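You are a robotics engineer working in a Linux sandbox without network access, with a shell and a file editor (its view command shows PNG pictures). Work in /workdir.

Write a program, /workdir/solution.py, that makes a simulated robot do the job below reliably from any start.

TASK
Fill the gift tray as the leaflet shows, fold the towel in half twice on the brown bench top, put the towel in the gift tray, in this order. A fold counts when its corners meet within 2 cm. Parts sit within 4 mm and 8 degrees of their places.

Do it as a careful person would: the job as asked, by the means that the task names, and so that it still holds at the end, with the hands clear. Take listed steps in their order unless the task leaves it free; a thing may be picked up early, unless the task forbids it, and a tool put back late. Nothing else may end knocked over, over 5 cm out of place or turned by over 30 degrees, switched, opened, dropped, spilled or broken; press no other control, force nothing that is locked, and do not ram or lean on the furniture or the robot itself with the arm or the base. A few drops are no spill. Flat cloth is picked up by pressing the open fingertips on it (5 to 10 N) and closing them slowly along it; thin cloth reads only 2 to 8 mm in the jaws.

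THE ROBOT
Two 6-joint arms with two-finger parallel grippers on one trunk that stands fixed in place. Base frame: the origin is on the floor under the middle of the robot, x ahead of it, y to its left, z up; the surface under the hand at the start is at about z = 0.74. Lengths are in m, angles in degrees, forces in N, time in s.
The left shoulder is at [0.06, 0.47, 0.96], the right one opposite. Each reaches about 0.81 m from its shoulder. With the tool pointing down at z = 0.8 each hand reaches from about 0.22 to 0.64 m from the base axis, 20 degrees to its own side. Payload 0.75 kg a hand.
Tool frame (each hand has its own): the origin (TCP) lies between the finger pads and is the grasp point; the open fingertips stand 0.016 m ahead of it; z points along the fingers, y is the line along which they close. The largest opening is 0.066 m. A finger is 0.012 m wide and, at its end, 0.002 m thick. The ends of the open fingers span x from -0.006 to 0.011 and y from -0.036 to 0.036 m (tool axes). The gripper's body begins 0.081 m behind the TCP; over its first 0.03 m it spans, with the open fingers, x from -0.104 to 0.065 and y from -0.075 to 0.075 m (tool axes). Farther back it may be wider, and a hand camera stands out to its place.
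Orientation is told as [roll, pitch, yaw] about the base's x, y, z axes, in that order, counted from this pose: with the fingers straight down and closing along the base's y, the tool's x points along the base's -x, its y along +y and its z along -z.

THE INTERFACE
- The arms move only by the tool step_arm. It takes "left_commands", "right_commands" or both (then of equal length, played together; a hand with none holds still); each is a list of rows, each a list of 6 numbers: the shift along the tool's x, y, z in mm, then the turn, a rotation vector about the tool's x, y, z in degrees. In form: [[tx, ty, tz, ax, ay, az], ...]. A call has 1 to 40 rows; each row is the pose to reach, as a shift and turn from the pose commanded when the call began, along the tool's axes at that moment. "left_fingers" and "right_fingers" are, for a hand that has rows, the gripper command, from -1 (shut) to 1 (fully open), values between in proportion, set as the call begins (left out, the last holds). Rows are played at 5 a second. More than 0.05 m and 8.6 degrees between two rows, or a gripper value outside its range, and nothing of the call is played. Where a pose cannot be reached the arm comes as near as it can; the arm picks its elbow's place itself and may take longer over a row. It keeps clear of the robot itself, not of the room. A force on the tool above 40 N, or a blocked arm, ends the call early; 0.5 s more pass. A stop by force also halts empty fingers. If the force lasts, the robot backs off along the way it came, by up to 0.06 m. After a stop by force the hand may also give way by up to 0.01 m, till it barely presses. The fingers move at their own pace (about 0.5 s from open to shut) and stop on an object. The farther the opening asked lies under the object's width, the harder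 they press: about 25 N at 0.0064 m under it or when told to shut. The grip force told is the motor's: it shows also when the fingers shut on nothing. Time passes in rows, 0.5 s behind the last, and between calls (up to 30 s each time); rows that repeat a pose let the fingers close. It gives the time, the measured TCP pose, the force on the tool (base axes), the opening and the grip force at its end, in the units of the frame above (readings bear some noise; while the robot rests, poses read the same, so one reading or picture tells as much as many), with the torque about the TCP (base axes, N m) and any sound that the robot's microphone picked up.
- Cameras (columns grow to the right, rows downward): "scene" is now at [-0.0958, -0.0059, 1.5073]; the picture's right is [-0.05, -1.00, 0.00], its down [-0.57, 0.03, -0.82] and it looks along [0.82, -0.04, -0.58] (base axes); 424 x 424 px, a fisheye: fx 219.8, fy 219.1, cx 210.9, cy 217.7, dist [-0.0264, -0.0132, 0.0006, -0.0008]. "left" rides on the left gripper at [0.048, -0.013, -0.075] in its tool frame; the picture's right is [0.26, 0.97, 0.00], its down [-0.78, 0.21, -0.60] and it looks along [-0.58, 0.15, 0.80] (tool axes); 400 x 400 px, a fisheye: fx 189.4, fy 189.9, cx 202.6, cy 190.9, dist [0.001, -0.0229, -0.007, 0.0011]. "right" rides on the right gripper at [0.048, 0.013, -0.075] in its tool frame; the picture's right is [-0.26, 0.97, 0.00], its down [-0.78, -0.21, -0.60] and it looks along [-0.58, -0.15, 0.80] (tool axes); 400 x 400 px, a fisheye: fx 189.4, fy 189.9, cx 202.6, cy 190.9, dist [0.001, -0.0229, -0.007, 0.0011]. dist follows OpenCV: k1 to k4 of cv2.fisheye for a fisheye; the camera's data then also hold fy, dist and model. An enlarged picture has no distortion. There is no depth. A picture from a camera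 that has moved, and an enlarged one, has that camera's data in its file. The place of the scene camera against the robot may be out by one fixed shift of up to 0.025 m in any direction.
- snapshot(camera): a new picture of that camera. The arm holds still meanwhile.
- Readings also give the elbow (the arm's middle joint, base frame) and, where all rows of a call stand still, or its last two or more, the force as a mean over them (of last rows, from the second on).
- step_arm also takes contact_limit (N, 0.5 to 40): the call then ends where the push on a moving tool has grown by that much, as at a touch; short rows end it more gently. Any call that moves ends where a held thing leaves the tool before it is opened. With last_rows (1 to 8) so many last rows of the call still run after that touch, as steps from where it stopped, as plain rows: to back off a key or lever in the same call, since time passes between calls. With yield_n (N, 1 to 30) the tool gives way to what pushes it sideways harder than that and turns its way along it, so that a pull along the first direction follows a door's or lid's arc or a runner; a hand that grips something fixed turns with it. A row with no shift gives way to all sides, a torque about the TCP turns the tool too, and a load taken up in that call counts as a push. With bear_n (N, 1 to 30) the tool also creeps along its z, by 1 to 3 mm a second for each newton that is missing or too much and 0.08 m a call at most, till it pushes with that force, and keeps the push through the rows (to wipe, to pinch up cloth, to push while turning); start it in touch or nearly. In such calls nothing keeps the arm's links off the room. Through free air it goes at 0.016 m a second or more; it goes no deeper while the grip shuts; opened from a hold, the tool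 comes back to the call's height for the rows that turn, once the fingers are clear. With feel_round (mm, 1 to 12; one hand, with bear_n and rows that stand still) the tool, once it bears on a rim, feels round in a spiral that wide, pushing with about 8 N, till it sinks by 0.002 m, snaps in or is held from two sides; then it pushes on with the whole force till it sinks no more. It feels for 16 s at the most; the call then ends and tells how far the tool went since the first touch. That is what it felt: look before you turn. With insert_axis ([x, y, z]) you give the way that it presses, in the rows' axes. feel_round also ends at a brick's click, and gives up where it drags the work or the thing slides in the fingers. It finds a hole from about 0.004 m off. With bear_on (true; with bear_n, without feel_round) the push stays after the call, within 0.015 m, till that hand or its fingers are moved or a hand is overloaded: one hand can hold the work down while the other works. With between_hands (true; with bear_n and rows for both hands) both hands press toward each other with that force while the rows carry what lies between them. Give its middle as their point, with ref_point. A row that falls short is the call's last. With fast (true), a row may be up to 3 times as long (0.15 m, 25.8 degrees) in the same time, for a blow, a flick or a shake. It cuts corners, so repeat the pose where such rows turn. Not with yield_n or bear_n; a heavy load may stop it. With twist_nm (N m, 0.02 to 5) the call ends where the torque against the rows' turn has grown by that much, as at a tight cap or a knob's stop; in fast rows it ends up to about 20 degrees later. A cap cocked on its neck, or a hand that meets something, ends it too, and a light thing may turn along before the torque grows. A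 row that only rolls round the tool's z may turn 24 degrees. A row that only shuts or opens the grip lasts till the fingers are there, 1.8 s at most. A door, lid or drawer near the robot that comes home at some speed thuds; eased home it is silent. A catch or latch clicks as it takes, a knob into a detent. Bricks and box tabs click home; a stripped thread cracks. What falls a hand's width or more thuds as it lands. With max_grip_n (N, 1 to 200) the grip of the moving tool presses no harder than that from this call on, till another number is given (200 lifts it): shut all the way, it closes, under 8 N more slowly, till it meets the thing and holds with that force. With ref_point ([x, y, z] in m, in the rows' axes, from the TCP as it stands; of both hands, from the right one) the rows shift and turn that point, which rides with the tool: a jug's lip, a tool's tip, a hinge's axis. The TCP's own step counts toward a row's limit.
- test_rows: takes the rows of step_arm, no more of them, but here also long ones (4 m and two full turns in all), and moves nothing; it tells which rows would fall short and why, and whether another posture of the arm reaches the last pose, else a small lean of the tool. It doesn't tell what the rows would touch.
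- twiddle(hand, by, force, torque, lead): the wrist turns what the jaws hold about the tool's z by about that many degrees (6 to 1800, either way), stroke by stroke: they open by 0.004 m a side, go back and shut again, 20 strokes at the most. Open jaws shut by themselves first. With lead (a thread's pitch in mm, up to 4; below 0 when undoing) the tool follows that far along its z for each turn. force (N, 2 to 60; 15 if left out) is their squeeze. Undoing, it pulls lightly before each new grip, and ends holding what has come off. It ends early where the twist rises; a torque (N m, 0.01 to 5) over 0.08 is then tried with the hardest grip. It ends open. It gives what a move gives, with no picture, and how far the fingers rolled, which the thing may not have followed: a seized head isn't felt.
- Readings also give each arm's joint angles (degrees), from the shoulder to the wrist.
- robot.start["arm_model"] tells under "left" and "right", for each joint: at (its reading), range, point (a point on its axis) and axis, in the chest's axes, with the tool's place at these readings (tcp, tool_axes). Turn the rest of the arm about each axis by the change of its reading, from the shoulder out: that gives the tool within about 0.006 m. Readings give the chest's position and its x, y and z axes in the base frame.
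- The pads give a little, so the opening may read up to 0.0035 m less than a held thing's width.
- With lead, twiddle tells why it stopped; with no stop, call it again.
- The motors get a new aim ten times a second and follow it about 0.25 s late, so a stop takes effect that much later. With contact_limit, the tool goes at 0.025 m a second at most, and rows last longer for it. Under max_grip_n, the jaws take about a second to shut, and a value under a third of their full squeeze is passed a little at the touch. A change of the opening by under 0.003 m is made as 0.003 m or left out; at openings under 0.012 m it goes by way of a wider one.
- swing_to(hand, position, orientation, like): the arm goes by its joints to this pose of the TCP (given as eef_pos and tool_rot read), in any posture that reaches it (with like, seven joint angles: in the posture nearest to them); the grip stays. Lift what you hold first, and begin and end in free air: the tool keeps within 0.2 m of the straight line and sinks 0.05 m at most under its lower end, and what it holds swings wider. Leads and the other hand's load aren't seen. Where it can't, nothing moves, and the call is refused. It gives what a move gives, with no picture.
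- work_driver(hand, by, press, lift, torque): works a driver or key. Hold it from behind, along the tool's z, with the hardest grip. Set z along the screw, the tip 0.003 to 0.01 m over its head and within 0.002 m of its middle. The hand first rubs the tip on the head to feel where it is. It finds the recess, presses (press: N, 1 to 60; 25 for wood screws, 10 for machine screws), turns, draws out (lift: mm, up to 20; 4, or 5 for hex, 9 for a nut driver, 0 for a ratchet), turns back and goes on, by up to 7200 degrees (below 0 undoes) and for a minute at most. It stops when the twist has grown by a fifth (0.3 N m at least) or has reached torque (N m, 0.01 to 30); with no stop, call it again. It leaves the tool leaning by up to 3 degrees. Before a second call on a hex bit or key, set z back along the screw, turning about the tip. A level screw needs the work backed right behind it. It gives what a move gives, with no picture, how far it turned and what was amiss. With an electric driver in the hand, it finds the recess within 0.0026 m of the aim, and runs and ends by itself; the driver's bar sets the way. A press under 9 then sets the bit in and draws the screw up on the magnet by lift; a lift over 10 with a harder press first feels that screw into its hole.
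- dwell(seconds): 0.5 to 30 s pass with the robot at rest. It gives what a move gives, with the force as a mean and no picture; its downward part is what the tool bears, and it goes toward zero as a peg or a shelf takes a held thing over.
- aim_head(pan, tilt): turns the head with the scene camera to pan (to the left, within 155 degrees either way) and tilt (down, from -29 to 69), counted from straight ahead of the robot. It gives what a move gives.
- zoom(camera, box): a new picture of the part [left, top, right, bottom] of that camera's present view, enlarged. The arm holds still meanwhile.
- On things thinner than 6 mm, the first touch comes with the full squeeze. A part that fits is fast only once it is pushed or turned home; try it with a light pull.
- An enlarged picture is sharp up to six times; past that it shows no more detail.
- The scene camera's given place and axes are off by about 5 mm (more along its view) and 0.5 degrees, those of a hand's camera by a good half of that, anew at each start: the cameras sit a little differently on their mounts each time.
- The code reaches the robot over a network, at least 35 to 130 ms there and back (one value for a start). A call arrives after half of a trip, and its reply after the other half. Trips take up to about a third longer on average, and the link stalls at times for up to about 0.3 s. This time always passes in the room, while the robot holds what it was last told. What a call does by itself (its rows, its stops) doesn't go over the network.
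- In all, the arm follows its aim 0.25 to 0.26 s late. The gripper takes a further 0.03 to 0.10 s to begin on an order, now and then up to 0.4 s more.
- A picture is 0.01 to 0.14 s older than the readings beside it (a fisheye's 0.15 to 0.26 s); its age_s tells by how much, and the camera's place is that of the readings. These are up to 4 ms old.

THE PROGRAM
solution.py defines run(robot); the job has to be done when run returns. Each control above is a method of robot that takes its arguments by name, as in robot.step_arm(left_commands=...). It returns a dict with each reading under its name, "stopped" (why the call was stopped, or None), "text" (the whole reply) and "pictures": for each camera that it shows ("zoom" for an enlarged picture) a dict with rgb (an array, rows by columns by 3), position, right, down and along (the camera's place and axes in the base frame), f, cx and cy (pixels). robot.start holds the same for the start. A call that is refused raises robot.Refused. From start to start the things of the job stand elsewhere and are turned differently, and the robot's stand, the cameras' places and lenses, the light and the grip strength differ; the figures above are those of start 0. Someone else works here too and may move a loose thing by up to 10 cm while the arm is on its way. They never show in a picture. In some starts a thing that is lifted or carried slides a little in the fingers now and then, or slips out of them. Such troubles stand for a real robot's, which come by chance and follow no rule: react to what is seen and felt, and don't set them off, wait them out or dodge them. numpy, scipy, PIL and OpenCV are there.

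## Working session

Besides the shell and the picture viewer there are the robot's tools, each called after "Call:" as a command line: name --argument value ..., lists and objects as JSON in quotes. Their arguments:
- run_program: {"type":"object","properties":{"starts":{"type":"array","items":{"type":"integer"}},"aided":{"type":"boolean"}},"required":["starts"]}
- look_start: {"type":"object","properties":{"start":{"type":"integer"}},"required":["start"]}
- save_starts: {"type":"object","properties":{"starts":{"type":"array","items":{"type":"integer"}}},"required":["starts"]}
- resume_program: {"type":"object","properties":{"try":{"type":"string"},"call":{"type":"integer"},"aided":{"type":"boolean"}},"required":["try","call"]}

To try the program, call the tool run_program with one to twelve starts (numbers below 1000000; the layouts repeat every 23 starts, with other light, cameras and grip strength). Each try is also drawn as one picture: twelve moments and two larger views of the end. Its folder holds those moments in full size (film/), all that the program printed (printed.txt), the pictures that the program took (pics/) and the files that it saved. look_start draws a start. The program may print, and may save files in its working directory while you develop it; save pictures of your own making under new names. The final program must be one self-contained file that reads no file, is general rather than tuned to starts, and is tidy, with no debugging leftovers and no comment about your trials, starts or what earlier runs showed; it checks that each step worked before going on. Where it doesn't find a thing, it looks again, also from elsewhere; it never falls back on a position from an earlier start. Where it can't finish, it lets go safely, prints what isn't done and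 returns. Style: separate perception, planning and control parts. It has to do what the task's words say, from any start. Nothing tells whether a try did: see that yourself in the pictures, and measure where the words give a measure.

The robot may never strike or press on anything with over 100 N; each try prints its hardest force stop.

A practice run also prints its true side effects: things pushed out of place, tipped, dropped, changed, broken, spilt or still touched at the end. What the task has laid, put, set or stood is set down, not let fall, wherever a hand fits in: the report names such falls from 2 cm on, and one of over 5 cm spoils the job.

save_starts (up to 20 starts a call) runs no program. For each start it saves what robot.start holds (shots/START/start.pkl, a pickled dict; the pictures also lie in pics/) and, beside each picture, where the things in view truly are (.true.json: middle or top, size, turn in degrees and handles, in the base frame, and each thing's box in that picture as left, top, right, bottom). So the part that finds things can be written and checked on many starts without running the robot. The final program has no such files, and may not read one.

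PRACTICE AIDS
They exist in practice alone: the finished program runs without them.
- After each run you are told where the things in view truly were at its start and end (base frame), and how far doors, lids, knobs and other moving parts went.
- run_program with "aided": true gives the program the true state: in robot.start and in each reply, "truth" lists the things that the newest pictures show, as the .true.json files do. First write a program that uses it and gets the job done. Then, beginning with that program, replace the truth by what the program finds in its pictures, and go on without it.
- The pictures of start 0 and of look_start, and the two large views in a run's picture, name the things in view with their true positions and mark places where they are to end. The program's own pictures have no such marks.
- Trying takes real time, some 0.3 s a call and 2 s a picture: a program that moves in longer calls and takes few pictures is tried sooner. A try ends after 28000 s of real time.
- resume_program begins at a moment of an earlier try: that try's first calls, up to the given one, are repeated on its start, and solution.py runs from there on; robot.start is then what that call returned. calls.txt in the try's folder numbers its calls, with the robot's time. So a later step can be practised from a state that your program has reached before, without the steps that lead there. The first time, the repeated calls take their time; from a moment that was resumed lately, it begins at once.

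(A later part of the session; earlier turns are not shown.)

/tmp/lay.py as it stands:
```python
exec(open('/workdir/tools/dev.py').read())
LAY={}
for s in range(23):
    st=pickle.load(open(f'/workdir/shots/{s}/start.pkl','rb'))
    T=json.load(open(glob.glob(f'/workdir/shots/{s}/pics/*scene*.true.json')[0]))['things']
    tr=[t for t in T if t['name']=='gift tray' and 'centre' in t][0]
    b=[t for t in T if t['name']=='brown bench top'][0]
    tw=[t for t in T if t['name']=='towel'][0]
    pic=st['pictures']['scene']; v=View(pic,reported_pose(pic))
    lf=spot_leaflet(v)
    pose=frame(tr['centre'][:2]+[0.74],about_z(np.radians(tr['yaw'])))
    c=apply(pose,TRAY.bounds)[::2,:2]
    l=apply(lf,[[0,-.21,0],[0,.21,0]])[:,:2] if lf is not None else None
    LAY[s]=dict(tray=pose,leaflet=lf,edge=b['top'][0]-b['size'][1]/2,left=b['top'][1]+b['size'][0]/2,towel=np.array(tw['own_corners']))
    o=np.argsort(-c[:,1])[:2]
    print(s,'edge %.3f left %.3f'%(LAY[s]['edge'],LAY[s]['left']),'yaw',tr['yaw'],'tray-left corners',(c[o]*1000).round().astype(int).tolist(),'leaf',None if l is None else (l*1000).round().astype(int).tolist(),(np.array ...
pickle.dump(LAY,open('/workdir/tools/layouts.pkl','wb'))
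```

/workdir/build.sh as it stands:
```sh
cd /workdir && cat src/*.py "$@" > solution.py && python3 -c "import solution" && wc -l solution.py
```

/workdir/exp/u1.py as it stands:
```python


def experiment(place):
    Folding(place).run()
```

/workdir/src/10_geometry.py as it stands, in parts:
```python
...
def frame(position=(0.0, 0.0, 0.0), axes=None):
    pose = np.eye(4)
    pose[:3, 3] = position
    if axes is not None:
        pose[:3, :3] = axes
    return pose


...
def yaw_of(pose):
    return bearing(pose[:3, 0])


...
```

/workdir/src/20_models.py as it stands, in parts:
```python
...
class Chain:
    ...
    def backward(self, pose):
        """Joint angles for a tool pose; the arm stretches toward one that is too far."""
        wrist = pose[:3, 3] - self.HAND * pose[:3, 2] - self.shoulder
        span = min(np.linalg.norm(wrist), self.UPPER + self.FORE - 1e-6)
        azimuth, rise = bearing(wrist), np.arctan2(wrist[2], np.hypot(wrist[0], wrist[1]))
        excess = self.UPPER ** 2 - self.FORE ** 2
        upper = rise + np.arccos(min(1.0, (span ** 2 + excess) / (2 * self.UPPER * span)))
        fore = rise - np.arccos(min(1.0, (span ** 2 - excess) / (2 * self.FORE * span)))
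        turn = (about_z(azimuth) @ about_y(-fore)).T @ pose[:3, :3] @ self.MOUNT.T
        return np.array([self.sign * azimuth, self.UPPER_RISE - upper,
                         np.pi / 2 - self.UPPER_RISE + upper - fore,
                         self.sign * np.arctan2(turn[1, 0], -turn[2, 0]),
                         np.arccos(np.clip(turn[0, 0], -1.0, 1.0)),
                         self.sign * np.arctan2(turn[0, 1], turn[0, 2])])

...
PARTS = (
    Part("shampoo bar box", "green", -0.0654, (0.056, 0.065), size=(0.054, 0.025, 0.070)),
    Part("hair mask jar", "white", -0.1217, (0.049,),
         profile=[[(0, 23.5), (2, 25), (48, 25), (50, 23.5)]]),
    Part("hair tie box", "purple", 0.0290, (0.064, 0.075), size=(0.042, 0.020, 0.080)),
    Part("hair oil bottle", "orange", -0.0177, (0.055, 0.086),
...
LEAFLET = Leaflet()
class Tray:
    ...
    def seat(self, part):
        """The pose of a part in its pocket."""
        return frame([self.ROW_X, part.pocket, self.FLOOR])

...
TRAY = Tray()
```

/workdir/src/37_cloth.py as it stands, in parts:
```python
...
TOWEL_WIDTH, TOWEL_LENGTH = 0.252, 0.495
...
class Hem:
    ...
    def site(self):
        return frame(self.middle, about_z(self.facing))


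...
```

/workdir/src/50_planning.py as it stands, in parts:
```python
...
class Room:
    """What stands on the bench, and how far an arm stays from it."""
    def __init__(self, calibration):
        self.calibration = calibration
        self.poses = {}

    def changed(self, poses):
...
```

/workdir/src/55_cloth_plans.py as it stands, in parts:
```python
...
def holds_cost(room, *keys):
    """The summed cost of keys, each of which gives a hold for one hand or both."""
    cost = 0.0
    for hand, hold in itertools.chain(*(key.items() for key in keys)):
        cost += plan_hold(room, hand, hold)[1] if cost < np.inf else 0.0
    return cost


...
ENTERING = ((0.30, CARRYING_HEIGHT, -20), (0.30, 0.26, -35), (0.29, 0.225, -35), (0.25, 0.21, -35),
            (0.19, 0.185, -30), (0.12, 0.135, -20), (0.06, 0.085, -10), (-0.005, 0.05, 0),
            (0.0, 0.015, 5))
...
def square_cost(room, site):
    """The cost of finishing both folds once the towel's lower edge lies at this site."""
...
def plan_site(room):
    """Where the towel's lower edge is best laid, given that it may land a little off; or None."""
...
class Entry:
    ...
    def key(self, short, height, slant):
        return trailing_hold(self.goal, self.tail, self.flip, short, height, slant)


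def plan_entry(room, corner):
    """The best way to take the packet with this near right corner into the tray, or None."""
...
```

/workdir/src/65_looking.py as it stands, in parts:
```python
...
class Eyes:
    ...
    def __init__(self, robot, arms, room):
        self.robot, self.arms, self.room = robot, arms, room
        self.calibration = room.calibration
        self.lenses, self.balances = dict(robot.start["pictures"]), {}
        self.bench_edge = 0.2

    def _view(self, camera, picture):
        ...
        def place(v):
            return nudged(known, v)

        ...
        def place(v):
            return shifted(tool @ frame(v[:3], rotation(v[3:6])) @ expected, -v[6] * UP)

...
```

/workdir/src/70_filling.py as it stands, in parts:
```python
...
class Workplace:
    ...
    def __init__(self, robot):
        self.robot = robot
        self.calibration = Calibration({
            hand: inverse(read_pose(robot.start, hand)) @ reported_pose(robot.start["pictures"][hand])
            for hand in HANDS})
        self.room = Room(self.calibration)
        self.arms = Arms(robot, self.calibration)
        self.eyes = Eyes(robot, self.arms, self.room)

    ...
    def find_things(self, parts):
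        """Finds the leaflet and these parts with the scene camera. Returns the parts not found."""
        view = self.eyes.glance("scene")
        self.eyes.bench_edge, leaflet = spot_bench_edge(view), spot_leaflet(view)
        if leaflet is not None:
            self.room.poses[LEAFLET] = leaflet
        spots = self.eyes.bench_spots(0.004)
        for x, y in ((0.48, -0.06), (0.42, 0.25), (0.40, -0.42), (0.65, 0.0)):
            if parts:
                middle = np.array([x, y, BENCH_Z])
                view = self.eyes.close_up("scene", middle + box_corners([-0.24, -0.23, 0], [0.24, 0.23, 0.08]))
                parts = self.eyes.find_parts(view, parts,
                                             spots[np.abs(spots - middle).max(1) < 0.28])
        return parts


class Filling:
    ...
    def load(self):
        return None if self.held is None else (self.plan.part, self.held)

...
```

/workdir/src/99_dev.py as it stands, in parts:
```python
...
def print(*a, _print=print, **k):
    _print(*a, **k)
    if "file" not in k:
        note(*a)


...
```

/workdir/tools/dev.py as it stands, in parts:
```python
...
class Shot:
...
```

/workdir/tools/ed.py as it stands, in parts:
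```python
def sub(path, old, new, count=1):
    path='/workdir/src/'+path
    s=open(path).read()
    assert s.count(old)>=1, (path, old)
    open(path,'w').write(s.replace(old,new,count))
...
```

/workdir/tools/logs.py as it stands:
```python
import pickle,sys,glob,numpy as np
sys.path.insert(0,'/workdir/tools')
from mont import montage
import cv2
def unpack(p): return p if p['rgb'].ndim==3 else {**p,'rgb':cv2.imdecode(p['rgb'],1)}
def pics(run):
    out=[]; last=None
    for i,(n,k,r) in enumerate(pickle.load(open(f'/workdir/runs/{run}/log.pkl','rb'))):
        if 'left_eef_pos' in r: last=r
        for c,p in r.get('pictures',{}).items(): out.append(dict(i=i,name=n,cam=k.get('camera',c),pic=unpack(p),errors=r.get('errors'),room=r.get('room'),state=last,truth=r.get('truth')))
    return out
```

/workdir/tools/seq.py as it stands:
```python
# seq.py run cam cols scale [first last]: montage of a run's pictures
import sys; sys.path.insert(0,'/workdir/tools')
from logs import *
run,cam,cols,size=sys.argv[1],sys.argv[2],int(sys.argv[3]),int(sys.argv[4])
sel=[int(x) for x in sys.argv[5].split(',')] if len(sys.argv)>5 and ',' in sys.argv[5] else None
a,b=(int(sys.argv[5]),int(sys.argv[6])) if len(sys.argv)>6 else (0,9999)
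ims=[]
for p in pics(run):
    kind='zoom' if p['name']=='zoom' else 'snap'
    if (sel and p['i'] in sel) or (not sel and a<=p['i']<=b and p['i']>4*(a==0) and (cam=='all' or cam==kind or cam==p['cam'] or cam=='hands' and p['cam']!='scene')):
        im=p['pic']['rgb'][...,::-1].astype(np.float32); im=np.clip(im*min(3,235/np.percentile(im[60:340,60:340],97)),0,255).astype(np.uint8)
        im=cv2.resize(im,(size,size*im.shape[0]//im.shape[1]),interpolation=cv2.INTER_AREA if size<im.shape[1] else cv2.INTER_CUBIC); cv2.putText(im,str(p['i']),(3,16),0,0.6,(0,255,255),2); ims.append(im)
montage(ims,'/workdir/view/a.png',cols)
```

```bash
cd /workdir && cat src/99_dev.py && cat tools/dev.py tools/ed.py tools/lay.py tools/mkres.py && cat src/35_calibration.py
```

```text
# ---- development only ----
import pickle, traceback, time, zlib
np.set_printoptions(precision=1, suppress=True, linewidth=170)
DEV = {"log": [], "t": 0.0, "truth": {}}


def note(*a):
    print("[%d %.0fs]" % (len(DEV["log"]) - 1, DEV["t"]), *[round(float(x), 4) if isinstance(x, (float, np.floating)) else x for x in a], file=DEV.setdefault("file", None) or DEV.__setitem__("file", open("notes.txt", "w")) or DEV["file"], flush=True)


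def print(*a, _print=print, **k):
    _print(*a, **k)
    if "file" not in k:
        note(*a)


def true_of(thing):
    t = DEV["truth"].get(getattr(thing, "name", "gift tray"))
    if t is None:
        return None
    return frame(np.array(t["centre"]) - thing.middle, about_z(np.radians(t["yaw"]))), t.get("tilt")


def check(thing, pose):
    t = true_of(thing)
    if t:
        note("   truth-est", getattr(thing, "name", "tray"), (apply(t[0], thing.middle) - apply(pose, thing.middle)) * 1000,
             "" if getattr(thing, "round", False) else round(np.degrees(wrap(yaw_of(t[0]) - yaw_of(pose), np.pi)), 1), "tilt", t[1])


def check_seat(part):
    t, tr = true_of(part), true_of(TRAY)
    if t and tr:
        d = inverse(tr[0] @ TRAY.seat(part)) @ t[0]
        note("   true in seat", part.name, d[:3, 3] * 1000, "" if part.round else round(np.degrees(wrap(yaw_of(d), np.pi)), 1), "tilt", t[1])


def check_towel():
    t = DEV["truth"].get("towel")
    if t:
        note("   towel", (np.array(t["own_corners"]) * 1000 - [0, 0, 740]).round().astype(int).tolist())


def check_folds():
    t = DEV["truth"].get("towel")
    if t:
        c = np.array(t["own_corners"])[:, :2] * 1000
        note("   GAPS 14 23 | 12 34 13 24", [round(np.linalg.norm(c[a] - c[b])) for a, b in ((0, 3), (1, 2), (0, 1), (2, 3), (0, 2), (1, 3))], "open", t.get("lies_open"), "top", t.get("top_z"))


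def check_all(place):
    for k, v in place.calibration.errors.items():
        note("calib", k, np.r_[np.degrees(v[:6]), v[6:12] * 1000, np.degrees(v[12:])] if len(v) > 6 else v * 1000)
    for thing, pose in place.room.poses.items():
        if thing is not LEAFLET:
            check(thing, pose)


class Logged:
    def __init__(self, robot):
        self.robot, self.start, self.Refused = robot, robot.start, robot.Refused
        self.keep("start", {}, robot.start)

    def keep(self, name, kw, r):
        DEV["t"] = r.get("time_s", DEV["t"])
        for t in r.get("truth") or []:
            if "centre" in t:
                DEV["truth"][t["name"]] = t
        r = dict(r)
        r["pictures"] = {c: {**p, "rgb": cv2.imencode(".png", np.asarray(p["rgb"]))[1]} for c, p in r.get("pictures", {}).items()}
        if DEV.get("place"):
            r["errors"] = {k: v.copy() for k, v in DEV["place"].calibration.errors.items()}
            r["command"] = {k: v.copy() for k, v in DEV["place"].arms.command.items()}
            r["extra"] = copy.deepcopy(DEV.get("extra"))
            r["room"] = {getattr(k, "name", "tray"): v.copy() for k, v in DEV["place"].room.poses.items()}
        DEV["log"].append((name, kw, r))

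    def __getattr__(self, name):
        def call(**kw):
            r = getattr(self.robot, name)(**kw)
            self.keep(name, copy.deepcopy(kw), r)
            return r
        return call


_init = Workplace.__init__


def _logged_init(self, robot):
    _init(self, robot)
    DEV["place"] = self


Workplace.__init__ = _logged_init
_run = run


def resumed(robot):
    state = RESUME[min(RESUME, key=lambda k: abs(k[0] - robot.start["time_s"]) + 1000 * np.abs(np.subtract(k[1], robot.start["left_eef_pos"])).sum())]
    DEV["log"][0][2]["base"] = state
    robot.start = {**robot.start, "pictures": {c: robot.snapshot(camera=c)["pictures"][c] for c in ("scene", *HANDS)}}
    place = Workplace(robot)
    place.calibration.mounts, place.calibration.errors = state["mounts"], state["errors"]
    named = {"tray": TRAY, **{p.name: p for p in (*PARTS, LEAFLET)}}
    place.room.poses = {named[k]: v for k, v in state["room"].items() if k in named}
    place.eyes.balances = dict(state["balances"])
    if state.get("command"):
        place.arms.command = dict(state["command"])
        for hand in HANDS:
            place.arms._learn(hand)
    DEV["extra"] = state.get("extra") or {}
    place.eyes.bench_edge = spot_bench_edge(place.eyes.glance("scene"))
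    return place


def run(robot):
    t0 = time.time()
    try:
        if robot.start["time_s"] > 1:
            experiment(resumed(Logged(robot)))
        else:
            _run(Logged(robot))
    except Exception:
        print(" | ".join(l.strip()[20:] if "File" in l else l for l in traceback.format_exc().splitlines() if "File" in l or not l.startswith(" "))[-300:])
    finally:
        note("real", time.time() - t0, "cpu", time.process_time())
        pickle.dump(DEV["log"], open("log.pkl", "wb"))
import glob,sys,pickle,time,json
sys.path.insert(0,'/workdir/tools')
exec(''.join(open(f).read() for f in sorted(glob.glob('/workdir/src/*.py'))))
del print
def note(*a): print("    ",*[round(float(x),4) if isinstance(x,(float,np.floating)) else x for x in a])
from logs import pics
from mont import montage
np.set_printoptions(precision=1,suppress=True,linewidth=170)
NAMED={p.name:p for p in (*PARTS,LEAFLET)}; NAMED['tray']=TRAY
def true_pose(truth,name):
    for t in truth:
        if t['name']==name and 'centre' in t: return frame(t['centre'][:2]+[t['foot_top_z'][0]],about_z(np.radians(t['yaw'])))
def show(view,k=1.0,gain=110):
    im=np.clip(view.rgb[...,::-1]*gain*(0.5+0.5*view.open[...,None]),0,255).astype(np.uint8); return cv2.resize(im,None,fx=k,fy=k,interpolation=cv2.INTER_CUBIC)
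def dot(im,u,k,col,r=14):
    if np.all(np.abs(u)<3000): cv2.circle(im,tuple((((np.asarray(u)+.5)*k-.5)*16).astype(int)),r,col,-1,cv2.LINE_AA,4)
def draw(view,items,k=1.0,im=None):
    if im is None: im=show(view,k)
    for model,pose in items:
        e=model.edges(apply(inverse(pose),view.eye)); sc=min(2,np.sqrt(view.focal[0]/190))
        for u in view.project(apply(pose,e.points)): dot(im,u,k,(255,0,255))
        P,px,n,_=match_edges(view,model,pose,2.5*sc); u=view.project(apply(pose,P)) if len(P) else []
        for a,b,c in zip(u,px,n):
            dot(im,a,k,(0,255,0) if abs((a-b)@c)<.9*sc else (255,255,0))
    return im
class Replay:
    """Rebuilds the program's state at a picture of a logged run."""
    def __init__(s,run):
        s.P=pics(run); s.start={**s.P[0]['state'],'pictures':{p['cam']:p['pic'] for p in s.P if p['i']<=3*('base' in s.P[0]['state'])}}; s.Refused=Exception; s.place=Workplace(s)
        s.bal={}
        base=s.P[0]['state'].get('base')
        if base:
            s.place.calibration.mounts=base['mounts']; s.bal=dict(base['balances']); s.place.eyes.balances=dict(s.bal); return
        for p in s.P[3:]:
            if p['name']=='snapshot' and p['cam'] not in s.bal: s.at(p['i']); s.bal[p['cam']]=s.place.eyes.balances[p['cam']]=s.view.balance
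    def at(s,i):
        p=s.p=[p for p in s.P if p['i']==i][0]; pl=s.place
        pl.calibration.errors=p['errors']; pl.arms.readings=p['state']; pl.room.poses={NAMED[k]:v for k,v in p['room'].items() if k in NAMED}
        s.view=pl.eyes._view(p['cam'],p['pic']); s.truth={t['name']:t for t in p['truth'] or []}
        return s.view
    def true(s,part):
        t=s.truth[getattr(part,'name','gift tray')]; return frame(np.array(t['centre'])-part.middle,about_z(np.radians(t['yaw'])))
def plan_image(view,z=0.744,k=0.001,box=(0.15,0.75,-0.2,0.6)):
    xs=np.arange(box[1],box[0],-k); ys=np.arange(box[3],box[2],-k)
    g=np.stack(np.broadcast_arrays(xs[:,None],ys,z),-1)
    return sample(show(view),view.project(g)), lambda p: np.array([(box[3]-p[1])/k,(box[1]-p[0])/k])
class Shot:
    def __init__(s,k):
        s.start=pickle.load(open(f'/workdir/shots/{k}/start.pkl','rb')); s.Refused=Exception; s.place=Workplace(s)
        s.view=s.place.eyes._view('scene',s.start['pictures']['scene'])
        s.truth={t['name']:t for t in json.load(open(f'/workdir/shots/{k}/pics/000_scene.true.json'))['things']}
def sub(path, old, new, count=1):
    path='/workdir/src/'+path
    s=open(path).read()
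    assert s.count(old)>=1, (path, old)
    open(path,'w').write(s.replace(old,new,count))
def span(path, a, b, new):
    path='/workdir/src/'+path
    s=open(path).read(); i=s.index(a); j=s.index(b,i) if b else len(s)
    open(path,'w').write(s[:i]+new+s[j:])
exec(open('/workdir/tools/dev.py').read())
L=pickle.load(open('/workdir/tools/layouts.pkl','rb'))
def px(p): return (int((0.3-p[1])*270),int((0.9-p[0])*270))
def base(k):
    l=L[k]; im=np.full((230,290,3),255,np.uint8)
    cv2.line(im,px([l['edge'],.3]),px([l['edge'],-.75]),(120,120,120),1)
    cv2.line(im,px([.17,.3]),px([.17,-.75]),(0,0,0),1)
    t=l['tray']
    poly=lambda pts,c,w=1: cv2.polylines(im,[np.array([px(p) for p in pts])],True,c,w,cv2.LINE_AA)
    poly(apply(t,[[-.125,-.16,0],[.125,-.16,0],[.125,.16,0],[-.125,.16,0]]),(0,0,220))
    for p in PARTS: cv2.circle(im,px((t@TRAY.seat(p))[:3,3]),int(p.cloud[:,2].max()*60),(160,0,160),-1)
    if l['leaflet'] is not None: poly(apply(l['leaflet'],LEAFLET.bounds[[0,1,3,2]]),(0,140,0))
    cv2.circle(im,px([.06,-.47]),4,(0,0,0),-1); cv2.ellipse(im,px([.06,-.47]),(int(.58*270),)*2,0,180,360,(200,200,200))
    site=frame([.334,.048,0],about_z(np.radians(20))); poly(apply(site,[[0,-.126,0],[.25,-.126,0],[.25,0.005,0],[0,0.005,0]]),(220,160,0))
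    cv2.putText(im,str(k),(3,16),0,0.6,(0,0,0),2)
    return im,poly
if __name__=='__main__':
    montage([base(k)[0] for k in sorted(L)],'/workdir/view/a.png',6)
# mkres.py run:call ... -> src/98_resume.py with the program's state at these calls
import sys,pickle,base64,zlib
exec(open('/workdir/tools/dev.py').read())
S={}
for a in sys.argv[1:]:
    run,call=a.split(':'); L=pickle.load(open(f'/workdir/runs/{run}/log.pkl','rb'))
    base=L[0][2].get('base')
    i=int(call)-(base['call'] if base else 0); r={}
    for e in L[:i+1]: r.update(e[2])
    mounts=base['mounts'] if base else {h:inverse(read_pose(L[0][2],h))@reported_pose(L[0][2]['pictures'][h]) for h in HANDS}
    if base: bal=base['balances']
    else: R=Replay(run); bal=R.bal
    S[(r['time_s'],tuple(r['left_eef_pos']))]=dict(errors=r['errors'],room=r['room'],mounts=mounts,balances=bal,call=int(call),command=r.get('command'),extra=r.get('extra'))
open('/workdir/src/98_resume.py','w').write('\n\nimport base64, pickle\nRESUME = pickle.loads(base64.b64decode(%r))\n'%base64.b64encode(pickle.dumps(S)).decode())
print(list(S))


# ======================================================================================
# Perception: where the arms and cameras truly are
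# ======================================================================================

class Calibration:
    """The errors of both arms and all cameras, found from their views of the tray."""

    # joint offsets, shift of the arm's base, shift and turn of its camera
    ARM_SPREAD = np.r_[np.radians([1.5, 1.0, 1.0, 3.0, 3.0, 3.0]), [0.006] * 3,
                       [0.003, 0.003, 0.004], np.radians([0.3] * 3)]
    SCENE_SPREAD = np.r_[[0.015] * 3, np.radians([0.5] * 3)]
    SPREADS = {"left": ARM_SPREAD, "right": ARM_SPREAD, "scene": SCENE_SPREAD,
               "tray": np.array([0.05, 0.05, 0.2])}
    VIEW_ERROR = np.r_[[0.0007] * 3, np.radians([0.15] * 3)]
    POSTURES = np.radians([[0, 20, 100, 0, 60, 0], [50, 40, 70, 0, 60, 50]])

    def __init__(self, mounts):
        self.mounts = mounts
        self.errors = {name: np.zeros(len(spread)) for name, spread in self.SPREADS.items()}
        self.sightings = []
        self.tray_guess = None

    def tool(self, hand, joints):
        """The true tool pose at these joint readings."""
        error = self.errors[hand]
        return shifted(CHAINS[hand].forward(joints + error[:6]), error[6:9])

    def joints(self, hand, tool):
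        """The joint readings at this true tool pose."""
        error = self.errors[hand]
        return CHAINS[hand].backward(shifted(tool, -error[6:9])) - error[:6]

    def mount(self, hand):
        return nudged(self.mounts[hand], self.errors[hand][9:])

    def camera(self, name, reported):
        """The true pose of a camera whose pose is reported so."""
        if name == "scene":
            return nudged(reported, self.errors[name])
        joints = CHAINS[name].backward(reported @ inverse(self.mounts[name]))
        return self.tool(name, joints) @ self.mount(name)

    @property
    def tray(self):
        return standing_at(self.tray_guess)(self.errors["tray"])

    def restart(self, tray_guess):
        self.sightings, self.tray_guess = [], tray_guess
        self.errors["tray"] = np.zeros(3)

    def add(self, camera, view, fit):
        """Takes in a free fit of the tray (see sight_tray) to a camera's view."""
        doubt = 4 * np.linalg.inv(fit.information + np.eye(6)) + np.diag(self.VIEW_ERROR ** 2)
        self.sightings.append((camera, view.reported, inverse(fit.pose) @ view.pose,
                               np.linalg.inv(np.linalg.cholesky(doubt))))
        names = ["tray", *{sighting[0]: None for sighting in self.sightings}]
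        spread = np.concatenate([self.SPREADS[name] for name in names])
        cuts = np.cumsum([len(self.SPREADS[name]) for name in names])[:-1]

        def misses(scaled):
            self.errors.update(zip(names, np.split(scaled * spread, cuts)))
            seen = [weight @ difference(self.camera(name, reported), self.tray @ relative)
                    for name, reported, relative, weight in self.sightings]
            tips = [(self.tool(hand, q) - CHAINS[hand].forward(q))[:3, 3] / 0.007
                    for hand in HANDS if hand in names for q in self.POSTURES]
            return np.concatenate([scaled, *tips, *(miss / (1 + miss @ miss / 40) ** 0.25
                                                    for miss in seen)])

        start = np.concatenate([self.errors[name] for name in names]) / spread
        misses(least_squares(misses, start, max_nfev=6).x)
```

```bash
cd /workdir && cat > /tmp/e.py <<'EOF'
exec(open('/workdir/tools/ed.py').read())
sub('50_planning.py','''        self.calibration = calibration
        self.poses = {}
''','''        self.calibration = calibration
        self.poses, self.bench_edge = {}, 0.2
''')
sub('50_planning.py','''        room = Room(self.calibration)
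''','''        room = copy.copy(self)
''')
sub('65_looking.py','''        self.bench_edge = 0.2
''','')
sub('65_looking.py','self.bench_edge','self.room.bench_edge',5)
sub('70_filling.py','self.eyes.bench_edge','self.room.bench_edge')
sub('99_dev.py','place.eyes.bench_edge','place.room.bench_edge')
EOF
python3 /tmp/e.py && sh build.sh exp/u1.py && cat > /tmp/t.py <<'EOF'
exec(open('/workdir/tools/dev.py').read())
L=pickle.load(open('/workdir/tools/layouts.pkl','rb'))
s=Shot(0)
for k in sorted(L):
    l=L[k]; room=s.place.room; room.bench_edge=l['edge']
    room.poses={TRAY:l['tray'],**{p:l['tray']@TRAY.seat(p) for p in PARTS}}
    if l['leaflet'] is not None: room.poses[LEAFLET]=l['leaflet']
    t=time.time(); site=plan_site(room); t1=time.time()-t
    if site is None: print(k,'no site',l['edge']); continue
    corner=site@frame([0,-TOWEL_WIDTH/2,0])
    t=time.time(); e=plan_entry(room,corner); t2=time.time()-t
    print(k,round(l['edge'],3),site[:2,3]*1000,round(np.degrees(yaw_of(site))),'cost',round(square_cost(room,site),2),'%.1fs'%t1, e and (e.goal[:2]*1000,round(np.degrees(e.tail)),e.flip,round(holds_cost(room,*(e.key(*key) for key in ENTERING)),2)),'%.1fs'%t2,flush=True)
EOF
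python3 /tmp/t.py
```

```text
2674 solution.py
0 0.235 [355.2  20. ] 26 cost 0.33 0.6s (array([ 507.4, -306.2]), -84, True, np.float64(0.04)) 0.1s
1 0.285 [353.9  40. ] 18 cost 0.49 0.7s (array([ 615.7, -285.4]), 189, True, np.float64(0.04)) 0.2s
2 0.235 [355.2  20. ] 26 cost 0.33 0.6s (array([ 533. , -229.5]), -165, False, np.float64(0.01)) 0.1s
3 0.285 [336.9  40. ] 10 cost 0.56 0.9s (array([ 517.5, -214.4]), -71, True, np.float64(0.13)) 0.3s
4 0.235 [355.2  20. ] 26 cost 0.33 0.9s (array([ 521.7, -436.8]), 142, False, np.float64(0.01)) 0.2s
5 0.235 [355.2  20. ] 26 cost 0.33 0.8s (array([ 596. , -381.3]), 187, True, np.float64(0.02)) 0.2s
6 0.235 [355.2  20. ] 26 cost 0.33 0.6s (array([ 546.9, -313.2]), 183, False, np.float64(0.0)) 0.1s
7 0.235 [355.2  20. ] 26 cost 0.33 0.6s (array([ 574. , -303.1]), -164, False, np.float64(0.02)) 0.1s
8 0.235 [355.2  20. ] 26 cost 0.33 0.8s (array([ 422.7, -577.7]), 40, False, np.float64(0.5)) 0.2s
9 0.235 [355.2  20. ] 26 cost 0.33 0.8s (array([ 535.4, -422.8]), 188, True, np.float64(0.06)) 0.2s
10 0.235 [355.2  20. ] 26 cost 0.33 0.8s (array([ 495.4, -262.3]), -81, True, np.float64(0.03)) 0.3s
11 0.235 [355.2  40. ] 26 cost 0.36 0.7s (array([ 509.2, -359.3]), 125, False, np.float64(0.02)) 0.1s
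12 0.185 [355.2  40. ] 26 cost 0.42 1.2s (array([ 513., -257.]), -166, True, np.float64(0.02)) 0.2s
13 0.285 [353.9  40. ] 18 cost 1.01 1.0s (array([ 627.6, -318.1]), 168, False, np.float64(0.05)) 0.4s
14 0.235 [355.2  20. ] 26 cost 0.33 0.9s (array([ 547.8, -453.3]), 128, False, np.float64(0.0)) 0.2s
15 0.185 [355.2  20. ] 26 cost 0.33 0.7s (array([ 521.3, -309. ]), -164, True, np.float64(0.05)) 0.2s
16 0.235 [355.2  20. ] 26 cost 0.33 1.1s (array([ 564.5, -310.7]), -149, True, np.float64(0.01)) 0.2s
17 0.235 [355.2  20. ] 26 cost 0.33 1.1s (array([ 603.3, -502.5]), 112, False, np.float64(0.03)) 0.4s
18 0.235 [355.2  20. ] 26 cost 0.33 0.8s (array([ 533.6, -335.5]), -161, True, np.float64(0.04)) 0.1s
19 0.285 [336.9  20. ] 10 cost 0.54 0.8s (array([ 550.3, -299.4]), 191, True, np.float64(0.02)) 0.1s
20 0.285 [353.9  20. ] 18 cost 0.47 0.7s (array([ 571.7, -367.3]), 130, False, np.float64(0.01)) 0.2s
21 0.235 [355.2  60. ] 26 cost 0.51 0.8s (array([ 534.9, -186.2]), 183, False, np.float64(0.01)) 0.1s
22 0.235 [355.2  20. ] 26 cost 0.33 0.7s (array([ 551.3, -378.8]), 181, True, np.float64(0.03)) 0.1s<string>:183: RuntimeWarning: invalid value encountered in arccos
```

```bash
cd /workdir && cat > /tmp/e.py <<'EOF'
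exec(open('/workdir/tools/ed.py').read())
sub('20_models.py','''        span = min(np.linalg.norm(wrist), self.UPPER + self.FORE - 1e-6)
''','''        span = np.clip(np.linalg.norm(wrist), 0.05, self.UPPER + self.FORE - 1e-6)
''')
EOF
python3 /tmp/e.py && sh build.sh exp/u1.py
```

```text
2674 solution.py
```

Call:
resume_program --try "010_start2" --call 188 --aided true

```text
start 2: the program ran to its end; ended at 586 s after 95 calls; force stops 0; side effects: none; picture: runs/054_start2/film.png
truly, at the start (base frame, m): gift tray middle [0.449, -0.286, 0.76], turned 91.0 degrees; hair mask jar middle [0.4, -0.053, 0.765], turned 105.0 degrees; shampoo bar box middle [0.33, -0.08, 0.775], turned -94.0 degrees; hair oil bottle middle [0.508, -0.047, 0.785], turned -54.0 degrees; hair tie box middle [0.509, 0.024, 0.78], turned 73.0 degrees; hair mist bottle middle [0.579, -0.033, 0.789], turned -60.0 degrees; conditioner bottle middle [0.283, 0.023, 0.799], turned -172.0 degrees; towel middle [0.404, 0.303, 0.757], its own corners [[0.321, 0.422, 0.743], [0.415, 0.323, 0.743], [0.549, 0.191, 0.743], [0.3, 0.17, 0.743]], 36% lying open; brown bench top top [0.605, 0.02, 0.74], turned -90.0 degrees; gift tray top [0.449, -0.253, 0.744], turned 91.0 degrees
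truly, at the end (base frame, m): gift tray middle [0.451, -0.285, 0.76], turned 91.0 degrees; hair mask jar middle [0.575, -0.372, 0.769], turned 90.0 degrees; shampoo bar box middle [0.518, -0.372, 0.779], turned -89.0 degrees; hair oil bottle middle [0.47, -0.373, 0.789], turned -100.0 degrees; hair tie box middle [0.423, -0.374, 0.784], turned 91.0 degrees; hair mist bottle middle [0.378, -0.374, 0.793], turned -134.0 degrees; conditioner bottle middle [0.325, -0.375, 0.803], turned 144.0 degrees; towel middle [0.454, -0.254, 0.759], its own corners [[0.591, -0.228, 0.763], [0.379, -0.283, 0.751], [0.603, -0.19, 0.747], [0.596, -0.17, 0.748]], 34% lying open; brown bench top top [0.605, 0.02, 0.74], turned -90.0 degrees; gift tray top [0.451, -0.252, 0.744], turned 91.0 degrees; sun fluid box middle [0.535, -0.82, 0.789], turned -75.0 degrees; wide lock lid middle [0.45, -0.895, 0.757], turned -99.0 degrees
```

```bash
cd /workdir && r=$(ls runs | tail -1); grep -v "sink\|  at " runs/$r/notes.txt | sed 's/array//g' | cut -c1-260; python3 tools/seq.py $r all 5 300 3 99
```

```text
[6 338s]    towel [[321, 422, 3], [415, 323, 3], [549, 191, 3], [300, 170, 3]]
[6 338s] hems [(([300.2, 168.5]), ([552.4, 190.9]), 0.253, 95), (([320.4, 422.2]), ([300.2, 168.5]), 0.254, -5)]
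[8 347s] corner left [300.2 168.5] 50 [(([513.1, 384.3]), 187, 5), (([297.7, 172. ]), 45, 7)]
[8 347s]    towel [[321, 422, 3], [415, 323, 3], [549, 191, 3], [300, 170, 3]]
[12 355s]   pressed left 0.7198 [-1.4  2.  -0.4] tilt 3.989 reach 29.4643
[13 358s]   pinched left 0.0043
[17 373s] corner right [469.  -71.6] 121 [(([467.8, -67. ]), 136, 1)]
[17 373s]    towel [[272, 400, 3], [405, 312, 3], [466, -64, 3], [237, -53, 24]]
[19 375s] corner right [467.8 -67. ] 136 [(([468.3, -65.8]), 138, 1)]
[19 375s]    towel [[272, 399, 3], [406, 312, 3], [466, -64, 3], [237, -53, 24]]
[23 384s]   pressed right -0.8501 [ 1.1 -0.2  1.4] tilt 15.5096 reach 17.8644
[24 386s]   pinched right 0.0029
[29 406s]    towel [[291, 124, 3], [393, -111, 3], [625, 4, 233], [515, 197, 236]]
[29 406s] hem [(([289.6, 121.6]), ([ 393.2, -114.3]), 0.258, 24)]
[29 406s] site [355.2  20. ] 26.0 cost 0.4838 0.3303
[31 412s]    towel [[291, 124, 3], [393, -111, 3], [486, -71, 122], [383, 123, 127]]
[31 412s] hem [(([289.9, 121.8]), ([ 393.1, -113.9]), 0.257, 24)]
[37 428s]    towel [[291, 124, 3], [389, -112, 3], [412, -123, 8], [300, 100, 19]]
[37 428s] SHAPE [ 288.4  122.8  393.2 -135.4  621.7  -20.3  514.5  218.3] [278.7 255.9 261.6 245.4]
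[37 428s]    GAPS 14 23 | 12 34 13 24 [26, 25, 256, 250, 275, 230] open 0.53 top 0.76
[40 439s] corner right [288.4 122.8] -8 [(([291.9, 122.6]), -20, 1)]
[40 439s]    towel [[291, 124, 3], [389, -112, 3], [412, -123, 8], [300, 100, 19]]
[44 448s]   pressed right -8.043 [ 8.2 -1.1  3.9] tilt 30.2451 reach 13.485
[48 455s]   pressed right 7.1522 [-6.7  2.3  3.9] tilt 30.2451 reach 13.485
[52 462s]   pressed right -0.3523 [0.9 3.3 4.5] tilt 30.2451 reach 13.485
[53 466s]   pinched right 0.0047
[57 474s] corner left [489.7 221.8] -110 [(([500.7, 224.6]), -114, 3)]
[57 474s]    towel [[317, 134, 16], [368, -97, 3], [389, -110, 8], [314, 112, 40]]
[61 483s]   pressed left -1.597 [-2.4 -0.9  0. ] tilt 4.0353 reach 20.9044
[62 485s]   pinched left 0.0043
[65 493s] corner scene [ 384.8 -117.3] 70 [(([ 404.7, -105.9]), 91, 31)]
[65 493s]    towel [[358, 26, 88], [378, -94, 3], [400, -105, 8], [343, 16, 117]]
[71 518s]    towel [[398, -95, 17], [372, -85, 3], [392, -98, 5], [404, -118, 3]]
[71 518s] SHAPE [ 327.4   11.3  394.  -120.8  636.7  -25.6  574.3   98.8] [147.9 260.7 139.1 261.9]
[71 518s]    GAPS 14 23 | 12 34 13 24 [24, 24, 28, 23, 7, 46] open 0.29 top 0.771
[73 518s] entry [ 535.4 -233. ] -165.551 False
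[75 526s] corner right [ 394.  -120.8] 65 [(([ 406.8, -121.1]), 74, 5)]
[75 526s]    towel [[398, -95, 17], [372, -85, 3], [392, -98, 5], [404, -118, 3]]
[79 535s]   pressed right -1.9567 [-4.   2.5  0.4] tilt 11.8029 reach 26.5104
[83 543s]   pinched right 0.009
[95 586s]    towel [[591, -228, 23], [379, -283, 11], [603, -190, 7], [596, -170, 8]]
[95 586s] SHAPE [ 350.7 -175.5  329.2 -409.3  597.2 -281.9  598.8 -173.9] [234.8 296.8 108.  248.2]
[95 586s]    GAPS 14 23 | 12 34 13 24 [58, 243, 219, 21, 40, 245] open 0.34 top 0.794
[95 586s] real 534.2506 cpu 8.633
```

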